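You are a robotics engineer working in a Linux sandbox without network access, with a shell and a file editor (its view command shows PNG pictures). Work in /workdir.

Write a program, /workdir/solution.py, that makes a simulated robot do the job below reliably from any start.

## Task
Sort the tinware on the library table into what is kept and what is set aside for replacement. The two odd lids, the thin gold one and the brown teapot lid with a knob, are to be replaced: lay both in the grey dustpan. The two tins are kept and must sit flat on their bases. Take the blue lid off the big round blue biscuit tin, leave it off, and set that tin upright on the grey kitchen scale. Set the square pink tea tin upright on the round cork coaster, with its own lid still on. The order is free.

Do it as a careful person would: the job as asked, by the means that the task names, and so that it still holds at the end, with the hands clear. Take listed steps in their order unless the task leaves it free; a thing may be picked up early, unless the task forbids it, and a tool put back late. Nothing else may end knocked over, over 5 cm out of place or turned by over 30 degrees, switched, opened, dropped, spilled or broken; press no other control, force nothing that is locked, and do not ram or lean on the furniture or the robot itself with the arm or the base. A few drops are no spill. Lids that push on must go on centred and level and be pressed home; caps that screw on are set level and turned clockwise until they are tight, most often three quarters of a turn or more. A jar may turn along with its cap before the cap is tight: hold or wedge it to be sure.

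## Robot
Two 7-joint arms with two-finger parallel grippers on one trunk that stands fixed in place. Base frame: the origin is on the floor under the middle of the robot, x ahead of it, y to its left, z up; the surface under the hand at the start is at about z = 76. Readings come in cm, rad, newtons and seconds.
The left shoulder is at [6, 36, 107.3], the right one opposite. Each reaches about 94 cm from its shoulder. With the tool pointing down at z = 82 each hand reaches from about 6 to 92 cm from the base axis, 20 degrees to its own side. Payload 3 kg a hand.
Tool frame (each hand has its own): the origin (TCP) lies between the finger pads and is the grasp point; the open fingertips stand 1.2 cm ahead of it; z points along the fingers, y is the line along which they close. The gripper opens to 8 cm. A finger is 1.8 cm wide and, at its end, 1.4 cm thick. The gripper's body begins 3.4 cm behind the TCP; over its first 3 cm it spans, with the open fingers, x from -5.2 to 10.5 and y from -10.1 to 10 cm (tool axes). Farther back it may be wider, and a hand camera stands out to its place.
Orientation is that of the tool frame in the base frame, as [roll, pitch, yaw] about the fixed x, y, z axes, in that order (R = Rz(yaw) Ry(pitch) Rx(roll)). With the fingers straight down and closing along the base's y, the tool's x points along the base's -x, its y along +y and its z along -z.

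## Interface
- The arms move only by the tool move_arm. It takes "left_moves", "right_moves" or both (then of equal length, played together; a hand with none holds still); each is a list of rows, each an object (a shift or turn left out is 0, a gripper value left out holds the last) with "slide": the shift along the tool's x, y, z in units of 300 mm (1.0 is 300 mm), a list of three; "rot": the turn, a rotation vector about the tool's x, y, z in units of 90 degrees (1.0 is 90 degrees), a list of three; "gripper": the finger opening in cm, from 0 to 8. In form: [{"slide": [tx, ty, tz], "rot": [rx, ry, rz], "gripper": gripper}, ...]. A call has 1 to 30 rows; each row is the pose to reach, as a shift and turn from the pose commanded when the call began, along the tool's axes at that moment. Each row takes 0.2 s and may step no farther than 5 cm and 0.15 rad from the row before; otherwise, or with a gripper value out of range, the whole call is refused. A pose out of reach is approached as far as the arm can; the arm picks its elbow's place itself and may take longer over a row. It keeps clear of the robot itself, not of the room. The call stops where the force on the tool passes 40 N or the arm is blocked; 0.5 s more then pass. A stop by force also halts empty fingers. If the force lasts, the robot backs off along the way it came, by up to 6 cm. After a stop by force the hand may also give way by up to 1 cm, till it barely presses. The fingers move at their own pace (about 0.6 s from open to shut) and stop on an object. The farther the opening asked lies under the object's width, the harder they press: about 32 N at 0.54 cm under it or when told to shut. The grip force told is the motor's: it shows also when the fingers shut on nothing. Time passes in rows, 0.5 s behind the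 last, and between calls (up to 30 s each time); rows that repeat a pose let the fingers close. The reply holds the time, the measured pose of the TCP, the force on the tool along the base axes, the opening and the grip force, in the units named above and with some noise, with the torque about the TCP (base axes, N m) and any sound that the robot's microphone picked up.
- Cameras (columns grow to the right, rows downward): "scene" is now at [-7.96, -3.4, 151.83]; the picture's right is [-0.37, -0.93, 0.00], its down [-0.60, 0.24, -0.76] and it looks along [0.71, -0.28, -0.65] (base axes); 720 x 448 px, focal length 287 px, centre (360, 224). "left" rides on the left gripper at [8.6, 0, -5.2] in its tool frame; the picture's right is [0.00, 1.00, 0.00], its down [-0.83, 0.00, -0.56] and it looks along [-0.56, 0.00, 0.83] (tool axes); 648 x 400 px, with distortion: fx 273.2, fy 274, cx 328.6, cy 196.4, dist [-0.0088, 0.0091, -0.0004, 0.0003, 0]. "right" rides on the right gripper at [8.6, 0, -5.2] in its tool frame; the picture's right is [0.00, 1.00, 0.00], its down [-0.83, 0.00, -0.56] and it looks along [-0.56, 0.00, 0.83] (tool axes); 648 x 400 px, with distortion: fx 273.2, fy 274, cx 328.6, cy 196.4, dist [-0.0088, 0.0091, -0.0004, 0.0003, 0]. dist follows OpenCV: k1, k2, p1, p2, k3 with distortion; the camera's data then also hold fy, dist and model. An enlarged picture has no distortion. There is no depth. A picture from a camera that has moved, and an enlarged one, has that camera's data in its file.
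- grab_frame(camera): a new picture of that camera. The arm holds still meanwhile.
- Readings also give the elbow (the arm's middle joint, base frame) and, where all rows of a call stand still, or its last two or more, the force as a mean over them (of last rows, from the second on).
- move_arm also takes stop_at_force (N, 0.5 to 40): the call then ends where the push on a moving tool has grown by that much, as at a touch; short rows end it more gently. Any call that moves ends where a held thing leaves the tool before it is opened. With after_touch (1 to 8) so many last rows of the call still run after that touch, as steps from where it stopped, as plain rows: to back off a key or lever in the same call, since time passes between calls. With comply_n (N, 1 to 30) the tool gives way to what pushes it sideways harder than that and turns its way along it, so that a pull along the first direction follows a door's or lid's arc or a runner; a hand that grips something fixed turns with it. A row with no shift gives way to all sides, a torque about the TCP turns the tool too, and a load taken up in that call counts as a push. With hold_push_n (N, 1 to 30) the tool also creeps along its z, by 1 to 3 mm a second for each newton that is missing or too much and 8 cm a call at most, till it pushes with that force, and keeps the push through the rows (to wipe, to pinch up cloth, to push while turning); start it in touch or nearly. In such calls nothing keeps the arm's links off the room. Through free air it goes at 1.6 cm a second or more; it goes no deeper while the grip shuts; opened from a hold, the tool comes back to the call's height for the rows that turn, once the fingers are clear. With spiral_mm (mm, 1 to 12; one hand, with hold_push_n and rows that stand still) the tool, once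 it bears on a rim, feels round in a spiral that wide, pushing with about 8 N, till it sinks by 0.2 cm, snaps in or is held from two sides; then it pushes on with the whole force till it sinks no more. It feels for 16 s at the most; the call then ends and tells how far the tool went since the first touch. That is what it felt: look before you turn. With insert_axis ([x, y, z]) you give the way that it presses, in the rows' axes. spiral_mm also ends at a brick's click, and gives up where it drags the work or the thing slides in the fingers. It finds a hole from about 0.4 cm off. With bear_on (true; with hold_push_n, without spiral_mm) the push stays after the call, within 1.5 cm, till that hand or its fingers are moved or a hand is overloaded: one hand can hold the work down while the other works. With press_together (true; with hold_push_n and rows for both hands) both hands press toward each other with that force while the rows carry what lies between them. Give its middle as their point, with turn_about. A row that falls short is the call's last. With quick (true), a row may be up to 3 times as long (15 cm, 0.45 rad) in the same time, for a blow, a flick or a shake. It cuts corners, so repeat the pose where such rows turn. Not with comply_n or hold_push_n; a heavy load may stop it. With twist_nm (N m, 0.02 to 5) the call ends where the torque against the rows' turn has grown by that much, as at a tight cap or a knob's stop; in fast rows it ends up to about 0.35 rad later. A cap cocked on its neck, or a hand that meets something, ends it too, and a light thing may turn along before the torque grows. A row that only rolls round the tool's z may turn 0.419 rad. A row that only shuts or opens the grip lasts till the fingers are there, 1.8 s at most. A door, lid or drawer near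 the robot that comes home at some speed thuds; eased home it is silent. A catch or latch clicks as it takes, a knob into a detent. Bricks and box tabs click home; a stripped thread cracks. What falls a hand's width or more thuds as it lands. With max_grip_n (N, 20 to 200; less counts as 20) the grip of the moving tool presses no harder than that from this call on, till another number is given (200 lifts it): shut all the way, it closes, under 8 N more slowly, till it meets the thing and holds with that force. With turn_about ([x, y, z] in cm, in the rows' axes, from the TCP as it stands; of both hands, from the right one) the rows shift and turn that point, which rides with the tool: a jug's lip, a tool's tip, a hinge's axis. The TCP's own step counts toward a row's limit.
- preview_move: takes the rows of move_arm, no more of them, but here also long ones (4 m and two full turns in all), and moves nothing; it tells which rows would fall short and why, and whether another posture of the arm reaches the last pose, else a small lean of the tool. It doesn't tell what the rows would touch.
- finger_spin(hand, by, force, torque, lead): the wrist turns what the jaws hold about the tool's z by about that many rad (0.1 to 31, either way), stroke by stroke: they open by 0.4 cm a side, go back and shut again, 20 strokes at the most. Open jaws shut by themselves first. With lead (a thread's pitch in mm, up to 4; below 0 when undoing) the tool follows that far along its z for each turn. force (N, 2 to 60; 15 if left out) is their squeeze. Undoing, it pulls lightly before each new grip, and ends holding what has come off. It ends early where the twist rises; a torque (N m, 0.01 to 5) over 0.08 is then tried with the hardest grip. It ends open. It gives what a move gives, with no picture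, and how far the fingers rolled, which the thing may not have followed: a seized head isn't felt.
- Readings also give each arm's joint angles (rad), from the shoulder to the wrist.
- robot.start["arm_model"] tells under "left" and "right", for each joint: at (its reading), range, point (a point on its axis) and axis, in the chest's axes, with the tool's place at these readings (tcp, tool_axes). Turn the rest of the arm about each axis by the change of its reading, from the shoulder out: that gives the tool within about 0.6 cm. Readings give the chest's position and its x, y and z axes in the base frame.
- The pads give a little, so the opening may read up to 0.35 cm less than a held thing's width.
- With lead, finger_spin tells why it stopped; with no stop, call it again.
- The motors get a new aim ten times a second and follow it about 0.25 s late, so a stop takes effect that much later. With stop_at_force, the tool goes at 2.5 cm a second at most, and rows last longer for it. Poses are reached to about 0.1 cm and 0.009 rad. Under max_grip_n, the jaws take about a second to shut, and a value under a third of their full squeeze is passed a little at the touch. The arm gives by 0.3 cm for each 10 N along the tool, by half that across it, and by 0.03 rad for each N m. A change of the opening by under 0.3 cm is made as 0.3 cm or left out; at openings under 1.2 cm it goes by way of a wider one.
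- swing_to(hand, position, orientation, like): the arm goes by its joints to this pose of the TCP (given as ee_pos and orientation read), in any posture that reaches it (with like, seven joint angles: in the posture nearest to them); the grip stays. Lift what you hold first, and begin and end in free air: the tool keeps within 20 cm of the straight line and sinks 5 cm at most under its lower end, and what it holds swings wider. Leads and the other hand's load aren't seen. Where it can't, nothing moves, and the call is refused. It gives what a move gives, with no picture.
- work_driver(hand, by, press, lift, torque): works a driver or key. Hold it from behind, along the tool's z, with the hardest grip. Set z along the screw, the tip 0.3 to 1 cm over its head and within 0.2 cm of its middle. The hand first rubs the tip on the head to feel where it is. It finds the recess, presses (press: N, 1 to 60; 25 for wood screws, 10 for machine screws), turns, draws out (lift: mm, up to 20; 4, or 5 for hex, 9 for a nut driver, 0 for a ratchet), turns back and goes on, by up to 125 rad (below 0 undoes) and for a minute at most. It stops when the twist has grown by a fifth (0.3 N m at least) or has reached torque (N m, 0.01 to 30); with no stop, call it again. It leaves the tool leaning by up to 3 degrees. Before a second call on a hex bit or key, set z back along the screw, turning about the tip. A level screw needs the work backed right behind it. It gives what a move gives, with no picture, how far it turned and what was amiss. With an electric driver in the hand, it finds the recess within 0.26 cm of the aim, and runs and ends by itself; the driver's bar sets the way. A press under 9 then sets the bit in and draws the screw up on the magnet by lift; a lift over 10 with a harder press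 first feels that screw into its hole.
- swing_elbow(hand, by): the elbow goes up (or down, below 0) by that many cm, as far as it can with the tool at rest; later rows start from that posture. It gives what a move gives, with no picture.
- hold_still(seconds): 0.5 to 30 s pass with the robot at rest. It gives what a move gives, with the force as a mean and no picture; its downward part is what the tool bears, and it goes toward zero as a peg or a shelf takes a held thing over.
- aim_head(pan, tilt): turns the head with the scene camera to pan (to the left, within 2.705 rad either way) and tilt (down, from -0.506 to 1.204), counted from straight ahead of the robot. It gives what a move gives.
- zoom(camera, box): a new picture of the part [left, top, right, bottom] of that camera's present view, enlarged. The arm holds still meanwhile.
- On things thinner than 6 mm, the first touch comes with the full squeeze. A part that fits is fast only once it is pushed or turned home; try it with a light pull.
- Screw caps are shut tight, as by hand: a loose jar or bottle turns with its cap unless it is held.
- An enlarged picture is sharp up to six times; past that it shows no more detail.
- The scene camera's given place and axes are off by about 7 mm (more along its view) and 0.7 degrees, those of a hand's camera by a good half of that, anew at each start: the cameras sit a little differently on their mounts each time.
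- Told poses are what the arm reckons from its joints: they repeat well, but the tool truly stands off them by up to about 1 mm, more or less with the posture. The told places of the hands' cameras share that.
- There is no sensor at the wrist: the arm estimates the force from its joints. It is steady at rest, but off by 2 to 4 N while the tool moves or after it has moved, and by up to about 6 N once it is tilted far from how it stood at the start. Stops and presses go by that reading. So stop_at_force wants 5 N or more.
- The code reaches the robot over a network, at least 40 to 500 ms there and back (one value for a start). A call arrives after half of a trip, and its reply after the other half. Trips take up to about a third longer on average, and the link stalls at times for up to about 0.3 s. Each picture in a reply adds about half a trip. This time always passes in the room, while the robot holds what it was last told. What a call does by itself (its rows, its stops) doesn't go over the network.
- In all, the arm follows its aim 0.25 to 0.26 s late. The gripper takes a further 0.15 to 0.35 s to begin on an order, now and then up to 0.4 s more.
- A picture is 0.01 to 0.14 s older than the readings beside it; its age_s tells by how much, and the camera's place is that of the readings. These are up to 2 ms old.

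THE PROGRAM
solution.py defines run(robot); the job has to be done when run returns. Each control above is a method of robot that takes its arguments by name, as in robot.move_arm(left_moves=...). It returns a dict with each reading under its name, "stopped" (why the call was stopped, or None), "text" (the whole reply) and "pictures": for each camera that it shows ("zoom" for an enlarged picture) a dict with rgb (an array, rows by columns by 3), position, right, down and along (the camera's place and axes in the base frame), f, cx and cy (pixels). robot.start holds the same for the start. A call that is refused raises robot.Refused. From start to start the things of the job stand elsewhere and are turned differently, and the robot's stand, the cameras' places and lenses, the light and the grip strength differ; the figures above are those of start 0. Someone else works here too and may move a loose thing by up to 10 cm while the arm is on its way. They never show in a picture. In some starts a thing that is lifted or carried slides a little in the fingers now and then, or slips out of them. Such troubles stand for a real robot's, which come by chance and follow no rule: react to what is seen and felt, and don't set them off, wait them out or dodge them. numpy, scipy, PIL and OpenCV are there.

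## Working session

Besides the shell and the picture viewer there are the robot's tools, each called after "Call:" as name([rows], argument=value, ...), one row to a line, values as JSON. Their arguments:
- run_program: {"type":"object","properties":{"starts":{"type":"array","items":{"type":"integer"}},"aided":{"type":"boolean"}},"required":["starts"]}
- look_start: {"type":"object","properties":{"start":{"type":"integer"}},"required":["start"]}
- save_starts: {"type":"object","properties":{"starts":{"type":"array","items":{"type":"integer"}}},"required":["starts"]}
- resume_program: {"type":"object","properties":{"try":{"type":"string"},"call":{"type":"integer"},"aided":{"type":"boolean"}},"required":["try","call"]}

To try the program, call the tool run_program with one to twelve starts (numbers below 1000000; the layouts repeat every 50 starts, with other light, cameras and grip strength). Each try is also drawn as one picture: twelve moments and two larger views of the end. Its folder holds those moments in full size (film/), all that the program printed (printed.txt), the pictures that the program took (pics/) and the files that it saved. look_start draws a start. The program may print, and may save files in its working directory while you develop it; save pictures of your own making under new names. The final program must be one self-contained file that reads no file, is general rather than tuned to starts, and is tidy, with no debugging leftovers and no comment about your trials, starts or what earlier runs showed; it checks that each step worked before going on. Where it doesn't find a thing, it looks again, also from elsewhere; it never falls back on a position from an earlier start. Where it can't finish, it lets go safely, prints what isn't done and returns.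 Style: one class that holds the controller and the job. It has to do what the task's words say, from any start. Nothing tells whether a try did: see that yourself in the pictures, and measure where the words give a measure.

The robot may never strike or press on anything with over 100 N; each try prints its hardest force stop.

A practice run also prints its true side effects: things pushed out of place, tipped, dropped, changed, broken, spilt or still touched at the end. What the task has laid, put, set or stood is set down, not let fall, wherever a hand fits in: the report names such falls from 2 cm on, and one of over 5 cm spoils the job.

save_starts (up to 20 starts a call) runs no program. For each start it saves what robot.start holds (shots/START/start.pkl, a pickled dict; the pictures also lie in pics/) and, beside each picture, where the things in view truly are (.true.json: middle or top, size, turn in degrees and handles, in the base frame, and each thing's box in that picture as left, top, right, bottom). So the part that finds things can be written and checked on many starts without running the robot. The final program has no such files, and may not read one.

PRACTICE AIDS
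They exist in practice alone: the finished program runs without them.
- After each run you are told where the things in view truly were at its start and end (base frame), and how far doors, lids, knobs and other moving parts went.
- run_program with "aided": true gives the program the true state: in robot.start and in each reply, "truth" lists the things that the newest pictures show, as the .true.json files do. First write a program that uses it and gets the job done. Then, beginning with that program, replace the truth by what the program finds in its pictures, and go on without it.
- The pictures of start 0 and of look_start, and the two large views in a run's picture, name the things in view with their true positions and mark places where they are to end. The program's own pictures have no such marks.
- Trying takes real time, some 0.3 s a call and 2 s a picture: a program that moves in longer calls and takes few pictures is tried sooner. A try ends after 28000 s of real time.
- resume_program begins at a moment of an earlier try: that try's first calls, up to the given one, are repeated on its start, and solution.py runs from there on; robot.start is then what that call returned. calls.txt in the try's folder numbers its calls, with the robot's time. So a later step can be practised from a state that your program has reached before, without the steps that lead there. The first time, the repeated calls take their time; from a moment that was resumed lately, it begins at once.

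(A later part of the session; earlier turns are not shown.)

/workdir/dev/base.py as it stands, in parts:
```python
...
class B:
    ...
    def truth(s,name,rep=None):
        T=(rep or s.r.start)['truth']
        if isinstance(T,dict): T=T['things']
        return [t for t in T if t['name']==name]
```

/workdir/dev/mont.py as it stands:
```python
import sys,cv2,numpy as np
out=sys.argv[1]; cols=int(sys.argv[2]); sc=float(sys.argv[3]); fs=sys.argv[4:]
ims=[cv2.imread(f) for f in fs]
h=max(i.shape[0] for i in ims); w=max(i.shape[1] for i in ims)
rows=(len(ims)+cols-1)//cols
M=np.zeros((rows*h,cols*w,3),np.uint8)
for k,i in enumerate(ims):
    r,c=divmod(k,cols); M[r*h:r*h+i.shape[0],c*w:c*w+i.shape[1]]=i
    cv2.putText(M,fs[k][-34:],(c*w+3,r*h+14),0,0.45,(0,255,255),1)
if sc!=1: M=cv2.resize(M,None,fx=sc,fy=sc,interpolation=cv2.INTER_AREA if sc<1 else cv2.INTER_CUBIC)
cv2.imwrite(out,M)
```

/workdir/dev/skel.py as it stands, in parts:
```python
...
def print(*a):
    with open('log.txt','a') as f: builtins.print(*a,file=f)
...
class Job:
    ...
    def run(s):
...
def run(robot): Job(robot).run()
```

Call:
run_program(starts=[7,8,9,10,11,13,14,15], aided=true)

```text
start 7: the program ran to its end; ended at 258 s after 144 calls; force stops 0; side effects: none; picture: runs/011_start7/film.png
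truly, at the start (base frame, cm): wax tin lid middle [50.2, 9.0, 85.2], turned -90.0 degrees; dustpan top [42.0, -40.6, 76.5], turned -86.0 degrees; teapot lid middle [64.5, -20.8, 78.0], turned -175.0 degrees; biscuit tin middle [57.0, 10.0, 80.2], turned -90.0 degrees; kitchen scale pan top [89.8, -1.0, 77.8], turned -90.0 degrees; tea tin middle [38.3, -3.4, 81.6], turned -128.0 degrees; coaster middle [67.0, -9.0, 76.3], turned -90.0 degrees; lid middle [38.3, -3.4, 86.7], turned -128.0 degrees; lid middle [57.0, 10.0, 84.8], turned -90.0 degrees; dustpan middle [41.8, -36.8, 79.2], turned -86.0 degrees; mug middle [69.0, -36.0, 80.7], turned -70.0 degrees; middle table drawer middle [46.1, -10.0, 65.3], slid to 0.0 (shut 0.0, open 28.1); teaspoon middle [59.0, -47.0, 76.7], turned -85.0 degrees; kitchen scale tare button middle [79.4, -6.5, 77.9], slid to -0.0 (shut 0.0, open 0.2); milk jug middle [85.0, -21.0, 81.0], turned 90.0 degrees; kettle switch middle [81.7, -38.1, 79.8], turned to 0.0 degrees (shut 0.0, open 14.0)
truly, at the end (base frame, cm): wax tin lid middle [37.1, -41.4, 76.8], turned -91.0 degrees; dustpan top [42.0, -40.6, 76.5], turned -86.0 degrees; teapot lid middle [46.9, -40.7, 78.4], turned -145.0 degrees; biscuit tin middle [88.0, 0.1, 82.0], turned -95.0 degrees; kitchen scale pan top [89.8, -1.0, 77.8], turned -90.0 degrees; tea tin middle [67.0, -9.0, 82.2], turned -150.0 degrees; coaster middle [67.0, -9.0, 76.3], turned -90.0 degrees; biscuit middle [88.5, 4.4, 80.2], turned 6.0 degrees; biscuit middle [88.4, 4.6, 78.9], turned -94.0 degrees; lid middle [67.0, -9.0, 87.3], turned -150.0 degrees; biscuit middle [87.4, -4.7, 80.1], turned 55.0 degrees; biscuit middle [87.6, -4.5, 78.9], turned -45.0 degrees; kitchen scale middle [88.0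, -1.0, 76.9], turned -90.0 degrees; kitchen scale tare button middle [79.4, -6.5, 77.9], slid to -0.0 (shut 0.0, open 0.2); desk lamp plug middle [109.3, 15.0, 83.8], turned -90.0 degrees; milk jug middle [85.0, -21.0, 81.0], turned 90.0 degrees
truly, parts that move: middle table drawer slides from 0 (shut) to 281 (open) mm: 0 at the start, 0 to 0 on the way, 0 at the end; kitchen scale tare button slides from 0 (shut) to 2 (open) mm: -0 at the start, -0 to -0 on the way, -0 at the end; kettle switch turns from 0 (shut) to 14 (open) degrees: 0 at the start, 0 to 0 on the way, 0 at the end; right table drawer slides from 0 (shut) to 281 (open) mm: 0 at the start, 0 to 0 on the way, 0 at the end; kettle lid turns from 0 (shut) to 82 (open) degrees: -0 at the start, -0 to -0 on the way, -0 at the end; left table drawer slides from 0 (shut) to 281 (open) mm: 0 at the start, 0 to 0 on the way, 0 at the end

start 8: the program ran to its end; ended at 199 s after 145 calls; force stops 0; side effects: none; picture: runs/011_start8/film.png
truly, at the start (base frame, cm): wax tin lid middle [50.2, 19.0, 85.2], turned -90.0 degrees; dustpan top [42.0, -27.0, 76.5], turned -90.0 degrees; teapot lid middle [68.1, -12.3, 78.0], turned 96.0 degrees; biscuit tin middle [57.0, 20.0, 80.2], turned -90.0 degrees; kitchen scale pan top [89.8, 9.0, 77.8], turned -90.0 degrees; tea tin middle [33.1, 1.9, 81.6], turned -174.0 degrees; coaster middle [65.0, 1.8, 76.3], turned 2.0 degrees; lid middle [57.0, 20.0, 84.8], turned -90.0 degrees; mug middle [69.0, -26.0, 80.7], turned -70.0 degrees; mug middle [74.0, -40.0, 80.7], turned -120.0 degrees; teaspoon middle [59.0, -37.0, 76.7], turned -85.0 degrees; kettle switch middle [81.7, -28.1, 79.8], turned to 0.0 degrees (shut 0.0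, open 14.0); kettle lid middle [92.4, -25.6, 97.5], turned to -0.0 degrees (shut 0.0, open 82.0); dustpan middle [42.0, -23.2, 79.2], turned -90.0 degrees; milk jug middle [85.0, -11.0, 81.0], turned 90.0 degrees; kettle middle [91.7, -28.3, 87.4], turned -105.0 degrees
truly, at the end (base frame, cm): wax tin lid middle [37.0, -27.5, 76.8], turned -91.0 degrees; dustpan top [42.0, -27.0, 76.5], turned -90.0 degrees; teapot lid middle [46.9, -27.5, 78.4], turned 156.0 degrees; biscuit tin middle [89.2, 8.4, 82.0], turned -94.0 degrees; tea tin middle [65.0, 1.8, 82.2], turned -120.0 degrees; coaster middle [65.0, 1.8, 76.3], turned 2.0 degrees; lid middle [51.0, 44.0, 77.7], turned -90.0 degrees; teaspoon middle [59.0, -37.0, 76.7], turned -85.0 degrees; book middle [66.0, -58.0, 77.5], turned -179.0 degrees; dustpan middle [42.0, -23.2, 79.2], turned -90.0 degrees; book middle [67.0, 66.0, 77.5], turned 38.0 degrees
truly, parts that move: kettle switch turns from 0 (shut) to 14 (open) degrees: 0 at the start, 0 to 0 on the way, 0 at the end; kettle lid turns from 0 (shut) to 82 (open) degrees: -0 at the start, -0 to -0 on the way, -0 at the end; middle table drawer slides from 0 (shut) to 281 (open) mm: 0 at the start, 0 to 0 on the way, 0 at the end; kitchen scale tare button slides from 0 (shut) to 2 (open) mm: -0 at the start, -0 to -0 on the way, -0 at the end; right table drawer slides from 0 (shut) to 281 (open) mm: 0 at the start, 0 to 0 on the way, 0 at the end; left table drawer slides from 0 (shut) to 281 (open) mm: 0 at the start, 0 to 0 on the way, 0 at the end

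start 9: the program ran to its end; ended at 269 s after 171 calls; force stops 0; side effects: none; picture: runs/011_start9/film.png
truly, at the start (base frame, cm): wax tin lid middle [45.2, 14.0, 85.2], turned -90.0 degrees; dustpan top [37.0, -32.0, 76.5], turned -90.0 degrees; teapot lid middle [58.0, -17.0, 78.0], turned -90.0 degrees; biscuit tin middle [52.0, 15.0, 80.2], turned -90.0 degrees; kitchen scale pan top [84.8, 4.0, 77.8], turned -90.0 degrees; tea tin middle [45.2, -3.0, 81.6], turned 24.0 degrees; coaster middle [59.2, -6.1, 76.3], turned 180.0 degrees; lid middle [52.0, 15.0, 84.8], turned -90.0 degrees; lid middle [45.2, -3.0, 86.7], turned 24.0 degrees; mug middle [64.0, -31.0, 80.7], turned -70.0 degrees; dustpan middle [37.0, -28.2, 79.2], turned -90.0 degrees; teaspoon middle [54.0, -42.0, 76.7], turned -85.0 degrees; kettle lid middle [87.4, -30.6, 97.5], turned to -0.0 degrees (shut 0.0, open 82.0); mug middle [69.0, -45.0, 80.7], turned -120.0 degrees; kettle switch middle [76.7, -33.1, 79.8], turned to 0.0 degrees (shut 0.0, open 14.0); milk jug middle [80.0, -16.0, 81.0], turned 90.0 degrees
truly, at the end (base frame, cm): wax tin lid middle [32.1, -32.6, 76.8], turned -119.0 degrees; dustpan top [37.0, -32.0, 76.5], turned -90.0 degrees; teapot lid middle [41.9, -32.5, 78.4], turned -75.0 degrees; biscuit tin middle [84.9, 4.6, 82.0], turned -85.0 degrees; kitchen scale pan top [84.8, 4.0, 77.8], turned -90.0 degrees; tea tin middle [59.2, -6.2, 82.2], turned 30.0 degrees; coaster middle [59.2, -6.1, 76.3], turned 180.0 degrees; lid middle [46.1, 38.9, 77.7], turned -90.0 degrees; teaspoon middle [54.0, -42.0, 76.7], turned -85.0 degrees; dustpan middle [37.0, -28.2, 79.2], turned -90.0 degrees; book middle [62.0, 61.0, 77.5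], turned 38.0 degrees; book middle [61.0, -63.0, 77.5], turned -179.0 degrees; mug middle [69.0, -45.0, 80.7], turned -120.0 degrees; mug middle [64.0, -31.0, 80.7], turned -70.0 degrees
truly, parts that move: kettle lid turns from 0 (shut) to 82 (open) degrees: -0 at the start, -0 to -0 on the way, -0 at the end; kettle switch turns from 0 (shut) to 14 (open) degrees: 0 at the start, 0 to 0 on the way, 0 at the end; kitchen scale tare button slides from 0 (shut) to 2 (open) mm: -0 at the start, -0 to -0 on the way, -0 at the end; middle table drawer slides from 0 (shut) to 281 (open) mm: 0 at the start, 0 to 0 on the way, 0 at the end; right table drawer slides from 0 (shut) to 281 (open) mm: 0 at the start, 0 to 0 on the way, 0 at the end; left table drawer slides from 0 (shut) to 281 (open) mm: 0 at the start, 0 to 0 on the way, 0 at the end

start 10: the program ran to its end; ended at 208 s after 145 calls; force stops 0; side effects: none; picture: runs/011_start10/film.png
truly, at the start (base frame, cm): wax tin lid middle [45.2, 14.0, 85.2], turned -90.0 degrees; dustpan top [37.0, -32.0, 76.5], turned -90.0 degrees; teapot lid middle [55.5, -17.9, 78.0], turned -9.0 degrees; biscuit tin middle [52.0, 15.0, 80.2], turned -90.0 degrees; kitchen scale pan top [84.8, 4.0, 77.8], turned -90.0 degrees; tea tin middle [28.9, -3.1, 81.6], turned 118.0 degrees; coaster middle [60.2, -5.2, 76.3], turned 82.0 degrees; mug middle [64.0, -31.0, 80.7], turned -70.0 degrees; lid middle [52.0, 15.0, 84.8], turned -90.0 degrees; dustpan middle [37.0, -28.2, 79.2], turned -90.0 degrees; teaspoon middle [54.0, -42.0, 76.7], turned -85.0 degrees; mug middle [69.0, -45.0, 80.7], turned -120.0 degrees; kettle switch middle [76.7, -33.1, 79.8], turned to 0.0 degrees (shut 0.0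, open 14.0); kettle lid middle [87.4, -30.6, 97.5], turned to -0.0 degrees (shut 0.0, open 82.0); milk jug middle [80.0, -16.0, 81.0], turned 90.0 degrees; lid middle [28.9, -3.1, 86.7], turned 118.0 degrees
truly, at the end (base frame, cm): wax tin lid middle [31.4, -33.3, 76.8], turned -113.0 degrees; dustpan top [37.0, -32.0, 76.5], turned -90.0 degrees; teapot lid middle [41.9, -32.6, 78.4], turned 6.0 degrees; biscuit tin middle [84.9, 4.7, 82.0], turned -86.0 degrees; tea tin middle [60.3, -5.2, 82.2], turned 135.0 degrees; coaster middle [60.2, -5.2, 76.3], turned 82.0 degrees; lid middle [46.1, 39.0, 77.7], turned -90.0 degrees; teaspoon middle [54.0, -42.0, 76.7], turned -85.0 degrees; dustpan middle [37.0, -28.2, 79.2], turned -90.0 degrees; book middle [61.0, -63.0, 77.5], turned -179.0 degrees; book middle [62.0, 61.0, 77.5], turned 38.0 degrees; mug middle [69.0, -45.0, 80.7], turned -120.0 degrees; mug middle [64.0, -31.0, 80.7], turned -70.0 degrees
truly, parts that move: kettle switch turns from 0 (shut) to 14 (open) degrees: 0 at the start, 0 to 0 on the way, 0 at the end; kettle lid turns from 0 (shut) to 82 (open) degrees: -0 at the start, -0 to -0 on the way, -0 at the end; kitchen scale tare button slides from 0 (shut) to 2 (open) mm: -0 at the start, -0 to -0 on the way, -0 at the end; middle table drawer slides from 0 (shut) to 281 (open) mm: 0 at the start, 0 to 0 on the way, 0 at the end; right table drawer slides from 0 (shut) to 281 (open) mm: 0 at the start, 0 to 0 on the way, 0 at the end; left table drawer slides from 0 (shut) to 281 (open) mm: 0 at the start, 0 to 0 on the way, 0 at the end

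start 11: the program ran to its end; ended at 212 s after 145 calls; force stops 0; side effects: none; picture: runs/011_start11/film.png
truly, at the start (base frame, cm): wax tin lid middle [45.2, 14.0, 85.2], turned -90.0 degrees; dustpan top [36.1, -31.7, 76.5], turned 95.0 degrees; teapot lid middle [58.0, -17.0, 78.0], turned -90.0 degrees; biscuit tin middle [52.0, 15.0, 80.2], turned -90.0 degrees; kitchen scale pan top [84.8, 4.0, 77.8], turned -90.0 degrees; tea tin middle [33.3, -2.1, 81.6], turned -138.0 degrees; coaster middle [59.6, -2.9, 76.3], turned 93.0 degrees; mug middle [64.0, -31.0, 80.7], turned -70.0 degrees; lid middle [52.0, 15.0, 84.8], turned -90.0 degrees; mug middle [69.0, -45.0, 80.7], turned -120.0 degrees; kettle lid middle [87.4, -30.6, 97.5], turned to -0.0 degrees (shut 0.0, open 82.0); kettle switch middle [76.7, -33.1, 79.8], turned to 0.0 degrees (shut 0.0, open 14.0); teaspoon middle [54.0, -42.0, 76.7], turned -85.0 degrees; kettle middle [86.6, -33.3, 87.4], turned -105.0 degrees; milk jug middle [80.0, -16.0, 81.0], turned 90.0 degrees; dustpan middle [36.4, -35.5, 79.2], turned 95.0 degrees
truly, at the end (base frame, cm): wax tin lid middle [31.2, -31.6, 76.8], turned -106.0 degrees; dustpan top [36.1, -31.7, 76.5], turned 95.0 degrees; teapot lid middle [40.9, -30.8, 78.4], turned -75.0 degrees; biscuit tin middle [84.8, 4.5, 82.0], turned -87.0 degrees; tea tin middle [59.6, -2.9, 82.2], turned -135.0 degrees; coaster middle [59.6, -2.9, 76.3], turned 93.0 degrees; lid middle [46.1, 39.0, 77.7], turned -90.0 degrees; teaspoon middle [54.0, -42.0, 76.7], turned -85.0 degrees; dustpan middle [36.4, -35.5, 79.2], turned 95.0 degrees; book middle [62.0, 61.0, 77.5], turned 38.0 degrees; book middle [61.0, -63.0, 77.5], turned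 -179.0 degrees; mug middle [69.0, -45.0, 80.7], turned -120.0 degrees; mug middle [64.0, -31.0, 80.7], turned -70.0 degrees
truly, parts that move: kettle lid turns from 0 (shut) to 82 (open) degrees: -0 at the start, -0 to -0 on the way, -0 at the end; kettle switch turns from 0 (shut) to 14 (open) degrees: 0 at the start, 0 to 0 on the way, 0 at the end; kitchen scale tare button slides from 0 (shut) to 2 (open) mm: -0 at the start, -0 to -0 on the way, -0 at the end; middle table drawer slides from 0 (shut) to 281 (open) mm: 0 at the start, 0 to 0 on the way, 0 at the end; right table drawer slides from 0 (shut) to 281 (open) mm: 0 at the start, 0 to 0 on the way, 0 at the end; left table drawer slides from 0 (shut) to 281 (open) mm: 0 at the start, 0 to 0 on the way, 0 at the end

start 13: the program ran to its end; ended at 234 s after 147 calls; force stops 0; side effects: none; picture: runs/011_start13/film.png
truly, at the start (base frame, cm): wax tin lid middle [50.2, 19.0, 85.2], turned -90.0 degrees; dustpan top [39.2, -35.4, 76.5], turned 89.0 degrees; teapot lid middle [67.3, -11.4, 78.0], turned -94.0 degrees; biscuit tin middle [57.0, 20.0, 80.2], turned -90.0 degrees; kitchen scale pan top [89.8, 9.0, 77.8], turned -90.0 degrees; tea tin middle [52.3, 2.7, 81.6], turned 0.0 degrees; coaster middle [69.7, 1.7, 76.3], turned 0.0 degrees; lid middle [57.0, 20.0, 84.8], turned -90.0 degrees; mug middle [69.0, -26.0, 80.7], turned -70.0 degrees; lid middle [52.3, 2.7, 86.7], turned 0.0 degrees; kettle lid middle [92.4, -25.6, 97.5], turned to -0.0 degrees (shut 0.0, open 82.0); teaspoon middle [59.0, -37.0, 76.7], turned -85.0 degrees; kettle switch middle [81.7, -28.1, 79.8], turned to 0.0 degrees (shut 0.0, open 14.0); mug middle [74.0, -40.0, 80.7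], turned -120.0 degrees; milk jug middle [85.0, -11.0, 81.0], turned 90.0 degrees; dustpan middle [39.1, -39.2, 79.2], turned 89.0 degrees
truly, at the end (base frame, cm): wax tin lid middle [34.4, -34.8, 76.8], turned -104.0 degrees; teapot lid middle [44.1, -35.0, 78.4], turned -79.0 degrees; biscuit tin middle [89.3, 8.4, 82.0], turned -94.0 degrees; kitchen scale pan top [89.8, 9.0, 77.8], turned -90.0 degrees; tea tin middle [69.7, 1.7, 82.2], turned -30.0 degrees; coaster middle [69.7, 1.7, 76.3], turned 0.0 degrees; dustpan middle [39.1, -39.2, 79.2], turned 89.0 degrees; teaspoon middle [59.0, -37.0, 76.7], turned -85.0 degrees; right table drawer middle [46.1, -53.3, 65.3], slid to 0.0 (shut 0.0, open 28.1); mug middle [69.0, -26.0, 80.7], turned -70.0 degrees; middle table drawer middle [46.1, 0.0, 65.3], slid to 0.0 (shut 0.0, open 28.1); lid middle [50.9, 44.0, 77.7], turned -90.0 degrees; mug middle [74.0, -40.0, 80.7], turned -120.0 degrees; book middle [66.0, -58.0, 77.5], turned -179.0 degrees; book middle [67.0, 66.0, 77.5], turned 38.0 degrees
truly, parts that move: kettle lid turns from 0 (shut) to 82 (open) degrees: -0 at the start, -0 to -0 on the way, -0 at the end; kettle switch turns from 0 (shut) to 14 (open) degrees: 0 at the start, 0 to 0 on the way, 0 at the end; middle table drawer slides from 0 (shut) to 281 (open) mm: 0 at the start, 0 to 0 on the way, 0 at the end; kitchen scale tare button slides from 0 (shut) to 2 (open) mm: -0 at the start, -0 to -0 on the way, -0 at the end; right table drawer slides from 0 (shut) to 281 (open) mm: 0 at the start, 0 to 0 on the way, 0 at the end; left table drawer slides from 0 (shut) to 281 (open) mm: 0 at the start, 0 to 0 on the way, 0 at the end

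start 14: the program ran to its end; ended at 227 s after 168 calls; force stops 0; side effects: none; picture: runs/011_start14/film.png
truly, at the start (base frame, cm): wax tin lid middle [45.2, 9.0, 85.2], turned -90.0 degrees; dustpan top [37.0, -37.0, 76.5], turned -90.0 degrees; teapot lid middle [64.7, -21.9, 78.0], turned 95.0 degrees; biscuit tin middle [52.0, 10.0, 80.2], turned -90.0 degrees; kitchen scale pan top [84.8, -1.0, 77.8], turned -90.0 degrees; tea tin middle [34.4, -4.4, 81.6], turned -107.0 degrees; coaster middle [57.0, -9.0, 76.3], turned 76.0 degrees; lid middle [52.0, 10.0, 84.8], turned -90.0 degrees; mug middle [64.0, -36.0, 80.7], turned -70.0 degrees; kettle lid middle [87.4, -35.6, 97.5], turned to -0.0 degrees (shut 0.0, open 82.0); kettle switch middle [76.7, -38.1, 79.8], turned to 0.0 degrees (shut 0.0, open 14.0); milk jug middle [80.0, -21.0, 81.0], turned 90.0 degrees; mug middle [69.0, -50.0, 80.7], turned -120.0 degrees; kettle middle [86.6, -38.3, 87.4], turned -105.0 degrees; lid middle [34.4, -4.4, 86.7], turned -107.0 degrees; teaspoon middle [54.0, -47.0, 76.7], turned -85.0 degrees
truly, at the end (base frame, cm): wax tin lid middle [31.4, -36.8, 76.8], turned -90.0 degrees; dustpan top [37.0, -37.0, 76.5], turned -90.0 degrees; teapot lid middle [41.9, -37.5, 78.4], turned 149.0 degrees; biscuit tin middle [84.6, -0.4, 82.0], turned -56.0 degrees; tea tin middle [57.0, -9.0, 82.2], turned -150.0 degrees; coaster middle [57.0, -9.0, 76.3], turned 76.0 degrees; teaspoon middle [54.0, -47.0, 76.7], turned -85.0 degrees; dustpan middle [37.0, -33.2, 79.2], turned -90.0 degrees; lid middle [46.0, 34.1, 77.7], turned -90.0 degrees; book middle [62.0, 56.0, 77.5], turned 38.0 degrees; mug middle [64.0, -36.0, 80.7], turned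 -70.0 degrees; mug middle [69.0, -50.0, 80.7], turned -120.0 degrees; book middle [61.0, -68.0, 77.5], turned -179.0 degrees
truly, parts that move: kettle lid turns from 0 (shut) to 82 (open) degrees: -0 at the start, -0 to -0 on the way, -0 at the end; kettle switch turns from 0 (shut) to 14 (open) degrees: 0 at the start, 0 to 0 on the way, 0 at the end; kitchen scale tare button slides from 0 (shut) to 2 (open) mm: -0 at the start, -0 to -0 on the way, -0 at the end; middle table drawer slides from 0 (shut) to 281 (open) mm: 0 at the start, 0 to 0 on the way, 0 at the end; right table drawer slides from 0 (shut) to 281 (open) mm: 0 at the start, 0 to 0 on the way, 0 at the end; left table drawer slides from 0 (shut) to 281 (open) mm: 0 at the start, 0 to 0 on the way, 0 at the end

start 15: the program ran to its end; ended at 236 s after 142 calls; force stops 0; side effects: none; picture: runs/011_start15/film.png
truly, at the start (base frame, cm): wax tin lid middle [50.2, 19.0, 85.2], turned -90.0 degrees; dustpan top [38.1, -31.1, 76.5], turned 91.0 degrees; teapot lid middle [54.9, -5.5, 78.0], turned -65.0 degrees; biscuit tin middle [57.0, 20.0, 80.2], turned -90.0 degrees; kitchen scale pan top [89.8, 9.0, 77.8], turned -90.0 degrees; tea tin middle [38.9, -10.0, 81.6], turned 68.0 degrees; coaster middle [69.1, 1.6, 76.3], turned -159.0 degrees; lid middle [57.0, 20.0, 84.8], turned -90.0 degrees; lid middle [38.9, -10.0, 86.7], turned 68.0 degrees; dustpan middle [38.2, -34.9, 79.2], turned 91.0 degrees; mug middle [69.0, -26.0, 80.7], turned -70.0 degrees; teaspoon middle [59.0, -37.0, 76.7], turned -85.0 degrees; mug middle [74.0, -40.0, 80.7], turned -120.0 degrees; kitchen scale tare button middle [79.4, 3.5, 77.9], slid to -0.0 (shut 0.0, open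 0.2)
truly, at the end (base frame, cm): wax tin lid middle [43.0, -30.6, 76.8], turned -91.0 degrees; dustpan top [38.1, -31.1, 76.5], turned 91.0 degrees; teapot lid middle [33.2, -30.6, 78.4], turned -95.0 degrees; biscuit tin middle [89.4, 8.4, 82.0], turned -94.0 degrees; tea tin middle [69.1, 1.6, 82.2], turned 60.0 degrees; coaster middle [69.1, 1.6, 76.3], turned -159.0 degrees; lid middle [51.1, 43.9, 77.7], turned -90.0 degrees; dustpan middle [38.2, -34.9, 79.2], turned 91.0 degrees; teaspoon middle [59.0, -37.0, 76.7], turned -85.0 degrees; book middle [66.0, -58.0, 77.5], turned -179.0 degrees; book middle [67.0, 66.0, 77.5], turned 38.0 degrees
truly, parts that move: kitchen scale tare button slides from 0 (shut) to 2 (open) mm: -0 at the start, -0 to -0 on the way, -0 at the end; middle table drawer slides from 0 (shut) to 281 (open) mm: 0 at the start, 0 to 0 on the way, 0 at the end; right table drawer slides from 0 (shut) to 281 (open) mm: 0 at the start, 0 to 0 on the way, 0 at the end; kettle switch turns from 0 (shut) to 14 (open) degrees: 0 at the start, 0 to 0 on the way, 0 at the end; left table drawer slides from 0 (shut) to 281 (open) mm: 0 at the start, 0 to 0 on the way, 0 at the end; kettle lid turns from 0 (shut) to 82 (open) degrees: -0 at the start, -0 to -0 on the way, -0 at the end
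```

```bash
cd /workdir && for s in 7 8 9 10 11 13 14 15; do echo "== $s"; grep -E "stop|!!|TIPPED|^(pot|gold|cover|tin|tea) [1-9]" runs/011_start$s/log.txt | cut -c1-230; done; grep -A12 "^pot 0" runs/011_start9/log.txt | cut -c1-200 | head -0; for s in 9 14; do echo "=== $s"; grep -B4 -A4 "left the tool" runs/011_start$s/log.txt | cut -c1-220; done
```

```text
== 7
   stop left [-0.02  0.01 -2.99 -0.   -0.  ] None w 3.17 call 112
   stop left [ 37.95 -46.54 -13.4    1.04   0.  ] None w 3.17 call 115
   stop right [-1.19 -2.22  9.   -0.02 -0.  ] None w 2.44 call 116
   stop left [ 37.78 -46.44 -12.59   1.04   0.  ] None w 3.17 call 140
== 8
== 9
   stop right [4.650e+00 1.798e+01 3.300e+00 1.000e-01 1.000e-02] stopped in row 8 (right hand): the held thing left the tool; the commanded pose is now the measured one w 0.0 call 59
gold 1 t 106.5 call 70
   stop left [0.14 0.95 9.2  0.02 0.  ] None w 8.0 call 72
   stop left [-13.93 -75.73  -1.86  -0.08  -0.  ] None w 2.44 call 96
   stop left [-19.93 -51.74   0.82   0.26  -0.  ] None w 5.04 call 98
== 10
== 11
== 13
   stop right [-0.06  0.03 -1.71  0.    0.  ] None w 2.38 call 66
   stop right [ 1.0e-02 -2.0e-02 -1.2e+01 -0.0e+00 -0.0e+00] None w 2.38 call 67
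   stop right [ -7.64  21.53 -32.68   0.    -0.  ] None w 2.38 call 70
   stop right [ -7.64  21.53 -32.68   0.    -0.  ] None w 2.38 call 95
   stop right [ -7.66  21.52 -32.6    0.    -0.  ] None w 2.38 call 118
   stop right [ -7.65  21.51 -32.6    0.    -0.  ] None w 2.38 call 144
== 14
   stop right [ 7.8   5.4  -3.69 -0.54 -0.01] stopped in row 5 (right hand): the held thing left the tool; the commanded pose is now the measured one w 0.0 call 33
pot 1 t 57.2 call 44
== 15
=== 9
  plan gold 36.0 right 1 0 -0.52 -0.79 [32.1, -32.5, 76.35] 0 0 every row is in reach
  touch 0.17
  route bend 0 top 12.7
  held gold 0.16 35.0 -1.2 [45.2, 14.0, 86.6] 3 rel [ 0.   -4.34  1.09] w 0.16 35.1 Fz -1.9 [-0.09, -0.22, -0.24]
   stop right [4.650e+00 1.798e+01 3.300e+00 1.000e-01 1.000e-02] stopped in row 8 (right hand): the held thing left the tool; the commanded pose is now the measured one w 0.0 call 59
  mid [34.4, 4.1, 76.4] 0 rel [ 7.46 -6.17 13.79] w 0.0 27.2 Fz -0.7 [-0.22, 0.05, -0.03]
  over [34.4, 4.1, 76.4] 0 rel [ 7.46 -6.17 13.79] w 0.0 27.2 Fz -0.7 [-0.22, 0.05, -0.03]
  after [34.4, 4.1, 76.4] 0 rel [ 7.4  -6.13 28.76] w 2.41 0.1 Fz -1.0 [-0.3, -0.36, -0.12]
gold 1 t 106.5 call 70
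=== 14
pot 0 t 34.9 call 20
  plan pot 4.82 right 0 -0.4 -0.79 0.79 [41.9, -37.5, 76.35] 0 0 every row is in reach
  route bend 0 top 7.8
  held pot 1.89 33.3 1.7 [64.7, -21.9, 79.2] 0 rel [0.69 0.01 1.65] w 1.89 32.0 Fz -1.5 [-0.31, -0.2, 0.1]
   stop right [ 7.8   5.4  -3.69 -0.54 -0.01] stopped in row 5 (right hand): the held thing left the tool; the commanded pose is now the measured one w 0.0 call 33
  mid [61.7, -23.7, 78.0] 0 rel [-0.31  3.88  6.35] w 0.0 26.0 Fz 0.1 [-0.28, -0.07, 0.24]
  over [61.7, -23.7, 78.0] 0 rel [-0.31  3.88  6.35] w 0.0 26.0 Fz 0.1 [-0.28, -0.07, 0.24]
  after [61.7, -23.7, 78.0] 0 rel [ 5.57  3.97 20.14] w 4.98 0.0 Fz -0.2 [-0.33, -0.15, 0.09]
pot 1 t 57.2 call 44
```

```bash
cd /workdir && sed -n 58,72p runs/011_start13/calls.txt | cut -c1-400; grep -A12 "^gold 0" runs/011_start13/log.txt | cut -c1-220; echo; sed -n 108,118p runs/011_start7/calls.txt | cut -c1-300; python3 -c "
import pickle
s=pickle.load(open('shots/0/start.pkl','rb'))
import json
for h in ('left','right'):
    m=s['arm_model'][h]
    print(h, json.dumps(m,default=lambda o:o.tolist()))
print([k for k in s])
"
```

```text
58 91.8 s grab_frame
59 97.8 s move_arm
60 98.1 s grab_frame
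61 101.6 s move_arm
62 101.9 s grab_frame
63 103.0 s move_arm
64 105.5 s move_arm
65 106.8 s move_arm
66 108.0 s move_arm
67 109.0 s move_arm
68 109.3 s grab_frame
69 109.8 s preview_move
70 110.9 s move_arm
71 113.3 s move_arm
72 113.6 s grab_frame
gold 0 t 70.0 call 42
  plan gold 1.21 left 1 0 0.0 0.0 [34.31, -34.81, 76.35] 0 0 left hand would fall short: row 5, 6 (row 5: the arm would meet the other arm; short by 7.3 cm and 0.0 rad; no clear pos
  plan gold 2.57 left -1 0 0.0 -2.88 [34.31, -34.81, 76.35] 0 0 left hand would fall short: row 5, 6 (row 5: the arm would meet the other arm; short by 12.1 cm and 0.663 rad; no clear 
  plan gold 20.6 right 1 0 0.26 0.0 [34.31, -34.81, 76.35] 0 0 every row is in reach
  touch 0.0
  route bend -6 top 10.2
  held gold 0.17 30.1 -0.8 [50.2, 19.0, 86.4] 4 rel [ 0.06 -4.31  1.16] w 0.17 30.0 Fz -1.9 [0.02, -0.2, -0.36]
  mid [34.8, -14.8, 77.7] 4 rel [ 0.01 -4.34  1.19] w 0.17 29.8 Fz -2.0 [-0.19, 0.1, -0.03]
  over [34.4, -34.8, 77.8] 4 rel [-0.01 -4.29  1.13] w 0.17 30.0 Fz -1.6 [-0.07, 0.25, -0.07]
  down 0.28 [34.4, -34.8, 77.0] 2 rel [ 0.02 -4.32  1.03] w 0.17 30.0 Fz -1.9 [-0.07, 0.09, -0.08]
   stop right [-0.06  0.03 -1.71  0.    0.  ] None w 2.38 call 66
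   stop right [ 1.0e-02 -2.0e-02 -1.2e+01 -0.0e+00 -0.0e+00] None w 2.38 call 67
  after [34.4, -34.8, 76.8] 0 rel [-0.03 -4.33  2.52] w 2.38 0.0 Fz -1.2 [-0.01, 0.02, -0.27]

108 195.3 s move_arm
109 199.2 s move_arm
110 200.9 s move_arm
111 202.4 s move_arm
112 204.1 s move_arm
113 204.5 s grab_frame
114 205.1 s preview_move
115 206.4 s move_arm
116 210.3 s move_arm
117 210.7 s grab_frame
118 214.6 s move_arm
left {"at": [0.15499, 0.17855, 0.07522, 1.95651, -0.01571, 1.00653, 0.23754], "range": [[-2.86234, 2.86234], [-1.72788, 1.72788], [-2.86234, 2.86234], [0.10472, 3.03687], [-2.86234, 2.86234], [-0.57596, 3.12414], [-3.64774, 2.07694]], "point": [[6.0, 36.0, 0.0], [6.0, 36.0, 0.0], [11.54, 35.13, 31.1], [19.45, 33.27, 29.64], [55.31, 24.73, 16.09], [55.31, 24.73, 16.09], [63.87, 22.66, 5.39]], "axis": [[0.0, 0.0, -1.0], [0.1543, 0.988, 0.0], [-0.1755, 0.0274, -0.9841], [0.2269, 0.9738, -0.0133], [-0.8216, 0.1987, 0.5344], [0.2351, 0.972, 0.0], [-0.0004, 0.0001, 1.0]], "slides": [false, false, false, false, false, false, false], "tcp": [63.87, 22.66, -4.61], "tool_axes": [[-1.0, -0.0001, -0.0004], [-0.0001, 1.0, -0.0001], [0.0004, -0.0001, -1.0]]}
right {"at": [0.09791, 0.07365, 0.07103, 2.09335, -0.00628, 0.97494, 0.17226], "range": [[-2.86234, 2.86234], [-1.72788, 1.72788], [-2.86234, 2.86234], [0.10472, 3.03687], [-2.86234, 2.86234], [-0.57596, 3.12414], [-3.64774, 2.07694]], "point": [[6.0, -36.0, 0.0], [6.0, -36.0, 0.0], [8.31, -35.77, 31.51], [16.42, -34.39, 30.91], [52.3, -28.19, 16.18], [52.3, -28.19, 16.18], [60.97, -26.68, 5.48]], "axis": [[0.0, 0.0, 1.0], [-0.0978, 0.9952, 0.0], [0.0732, 0.0072, 0.9973], [-0.168, 0.9858, 0.0052], [0.8153, 0.142, -0.5613], [-0.1715, 0.9852, 0.0], [-0.0002, 0.0, -1.0]], "slides": [false, false, false, false, false, false, false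], "tcp": [60.97, -26.68, -4.52], "tool_axes": [[-1.0, -0.0001, 0.0002], [-0.0001, 1.0, 0.0], [-0.0002, 0.0, -1.0]]}
['stopped', 'text', 'time', 'left_ee_pos', 'left_orientation', 'left_contact_force', 'left_moment', 'left_width', 'left_grip_force', 'left_joint angles', 'left_elbow', 'right_ee_pos', 'right_orientation', 'right_contact_force', 'right_moment', 'right_width', 'right_grip_force', 'right_joint angles', 'right_elbow', 'chest position', 'chest axes', 'head pan, tilt', 'pictures', 'arm_model']
```

View /workdir/runs/011_start13/film.png

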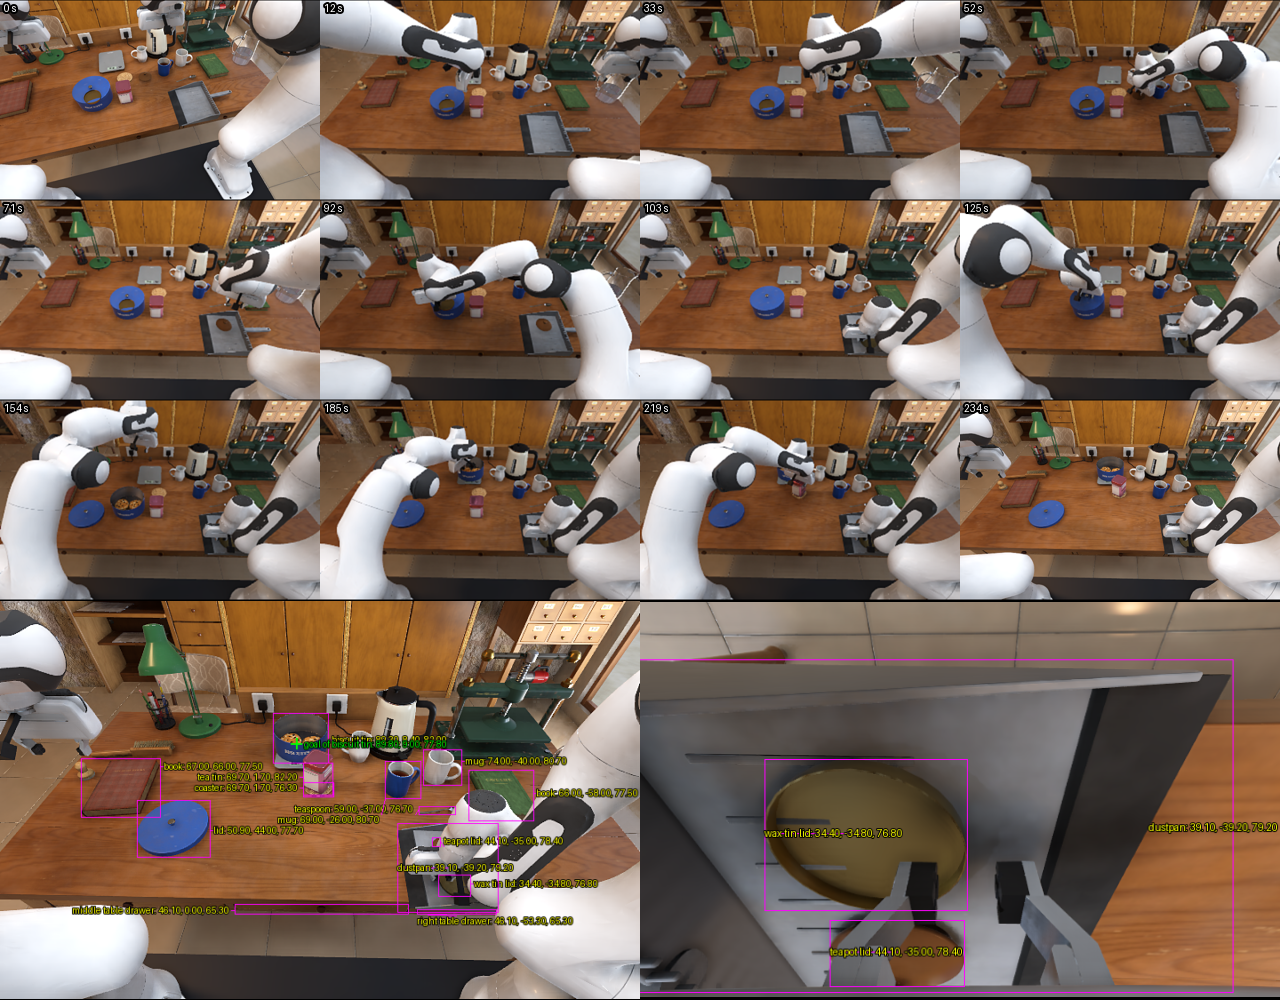

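```bash
cd /workdir && grep -h '!!' runs/01*/printed.txt runs/011*/log.txt | head; python3 -c "
import json
T=json.load(open('runs/011_start9/truth.json'))
print([(k,v['tag']) for k,v in T.items()])
"; python3 dev/mont.py dev/m1.png 2 0.85 runs/011_start9/pics/005_scene.png runs/011_start9/pics/006_zoom.png runs/011_start9/pics/007_zoom.png runs/011_start13/pics/005_scene.png; python3 -c "
import cv2;print(cv2.imread('/workdir/runs/011_start9/pics/006_zoom.png').shape)"
```

```text
[('0', ''), ('4', 'survey'), ('5', 'zoom'), ('6', 'zoom'), ('8', 'calib'), ('10', 'calib'), ('12', 'calib'), ('15', 'calib'), ('17', 'calib'), ('19', 'calib'), ('23', 'dest_pan'), ('25', 'hover_pot'), ('27', 'near_pot'), ('30', 'held0_pot'), ('32', 'held1_pot'), ('34', 'carry_pot'), ('36', 'over_pot'), ('42', 'after_pot'), ('47', 'dest_pan'), ('49', 'hover_gold'), ('51', 'near_gold'), ('56', 'held0_gold'), ('58', 'held1_gold'), ('60', 'carry_gold'), ('61', 'over_gold'), ('65', 'after_gold'), ('68', 'survey'), ('69', 'zoom'), ('70', 'zoom'), ('73', 'dest_pan'), ('75', 'hover_gold'), ('77', 'near_gold'), ('82', 'held0_gold'), ('84', 'held1_gold'), ('86', 'carry_gold'), ('88', 'over_gold'), ('94', 'after_gold'), ('97', 'dest_None'), ('99', 'hover_cover'), ('101', 'near_cover'), ('106', 'held0_cover'), ('108', 'held1_cover'), ('110', 'carry_cover'), ('112', 'over_cover'), ('118', 'after_cover'), ('121', 'dest_scale'), ('123', 'hover_tin'), ('125', 'near_tin'), ('128', 'held0_tin'), ('130', 'held1_tin'), ('132', 'carry_tin'), ('134', 'over_tin'), ('140', 'after_tin'), ('144', 'dest_coaster'), ('146', 'hover_tea'), ('148', 'near_tea'), ('150', 'entry_tea'), ('153', 'held0_tea'), ('155', 'held1_tea'), ('157', 'carry_tea'), ('159', 'over_tea'), ('166', 'after_tea'), ('169', 'survey'), ('170', 'zoom'),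 ('171', 'zoom')]
(448, 720, 3)
```

View /workdir/dev/m1.png

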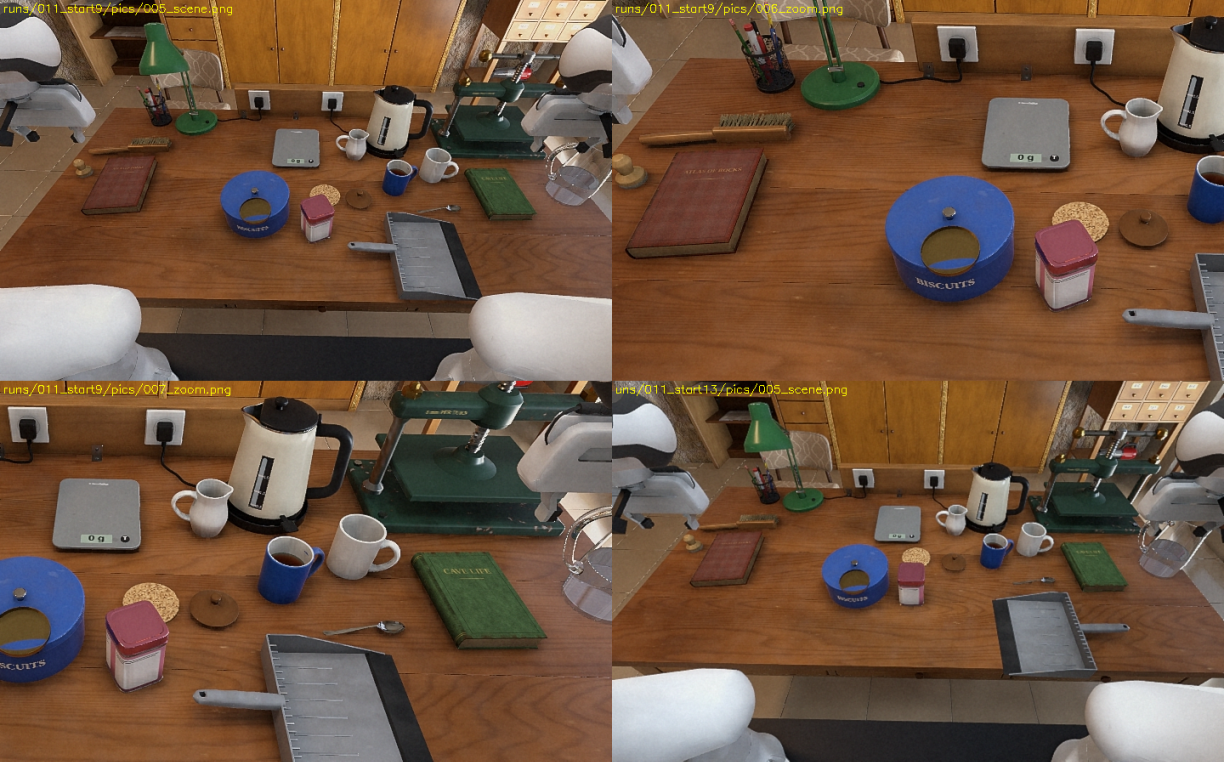

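```bash
cd /workdir && cat > dev/data.py <<'E'
import json,glob,os,numpy as np,cv2
def load(run):
    T=json.load(open(run+'/truth.json')); out=[]
    fs=sorted(glob.glob(run+'/pics/*.png')); fs=[f for f in fs if not os.path.basename(f).startswith('000')]
    keys=sorted((int(k) for k in T if int(k)>0))
    assert len(fs)==len(keys),(run,len(fs),len(keys))
    for f,k in zip(fs,keys):
        out.append(dict(file=f,tag=T[str(k)]['tag'],truth=T[str(k)]['all'],seen=T[str(k)]['seen'],cam=os.path.basename(f)[4:-4],call=k))
    return out
def pic(f):
    p={k:(np.array(v) if isinstance(v,list) else v) for k,v in json.load(open(f[:-4]+'.json')).items()}
    p['rgb']=cv2.imread(f)[...,::-1].copy(); return p
RUNS=sorted(r for r in glob.glob('/workdir/runs/01[01]_start*'))
E
python3 - <<'E'
import sys; sys.path.insert(0,'dev')
from data import *
import subprocess
D=load('runs/011_start10')
fs=[d['file'] for d in D if d['tag'].split('_')[0] in('dest','hover','near') ]
print([d['tag'] for d in D if d['file'] in fs])
subprocess.run(['python3','dev/mont.py','dev/m1.png','3','0.75']+fs)
print(open(fs[0][:-4]+'.json').read())
E
```

```text
['dest_pan', 'hover_pot', 'near_pot', 'dest_pan', 'hover_gold', 'near_gold', 'dest_None', 'hover_cover', 'near_cover', 'dest_scale', 'hover_tin', 'near_tin', 'dest_coaster', 'hover_tea', 'near_tea']
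{"position": [28.36, -32.76, 108.23], "right": [-0.0979, 0.9952, 0.0012], "down": [0.821, 0.0802, 0.5653], "along": [0.5625, 0.0563, -0.8249], "f": 273.2, "cx": 328.6, "cy": 196.4, "fy": 274.0, "dist": [-0.0088, 0.0091, -0.0004, 0.0003, 0], "model": "radial", "age_s": 0.042}
```

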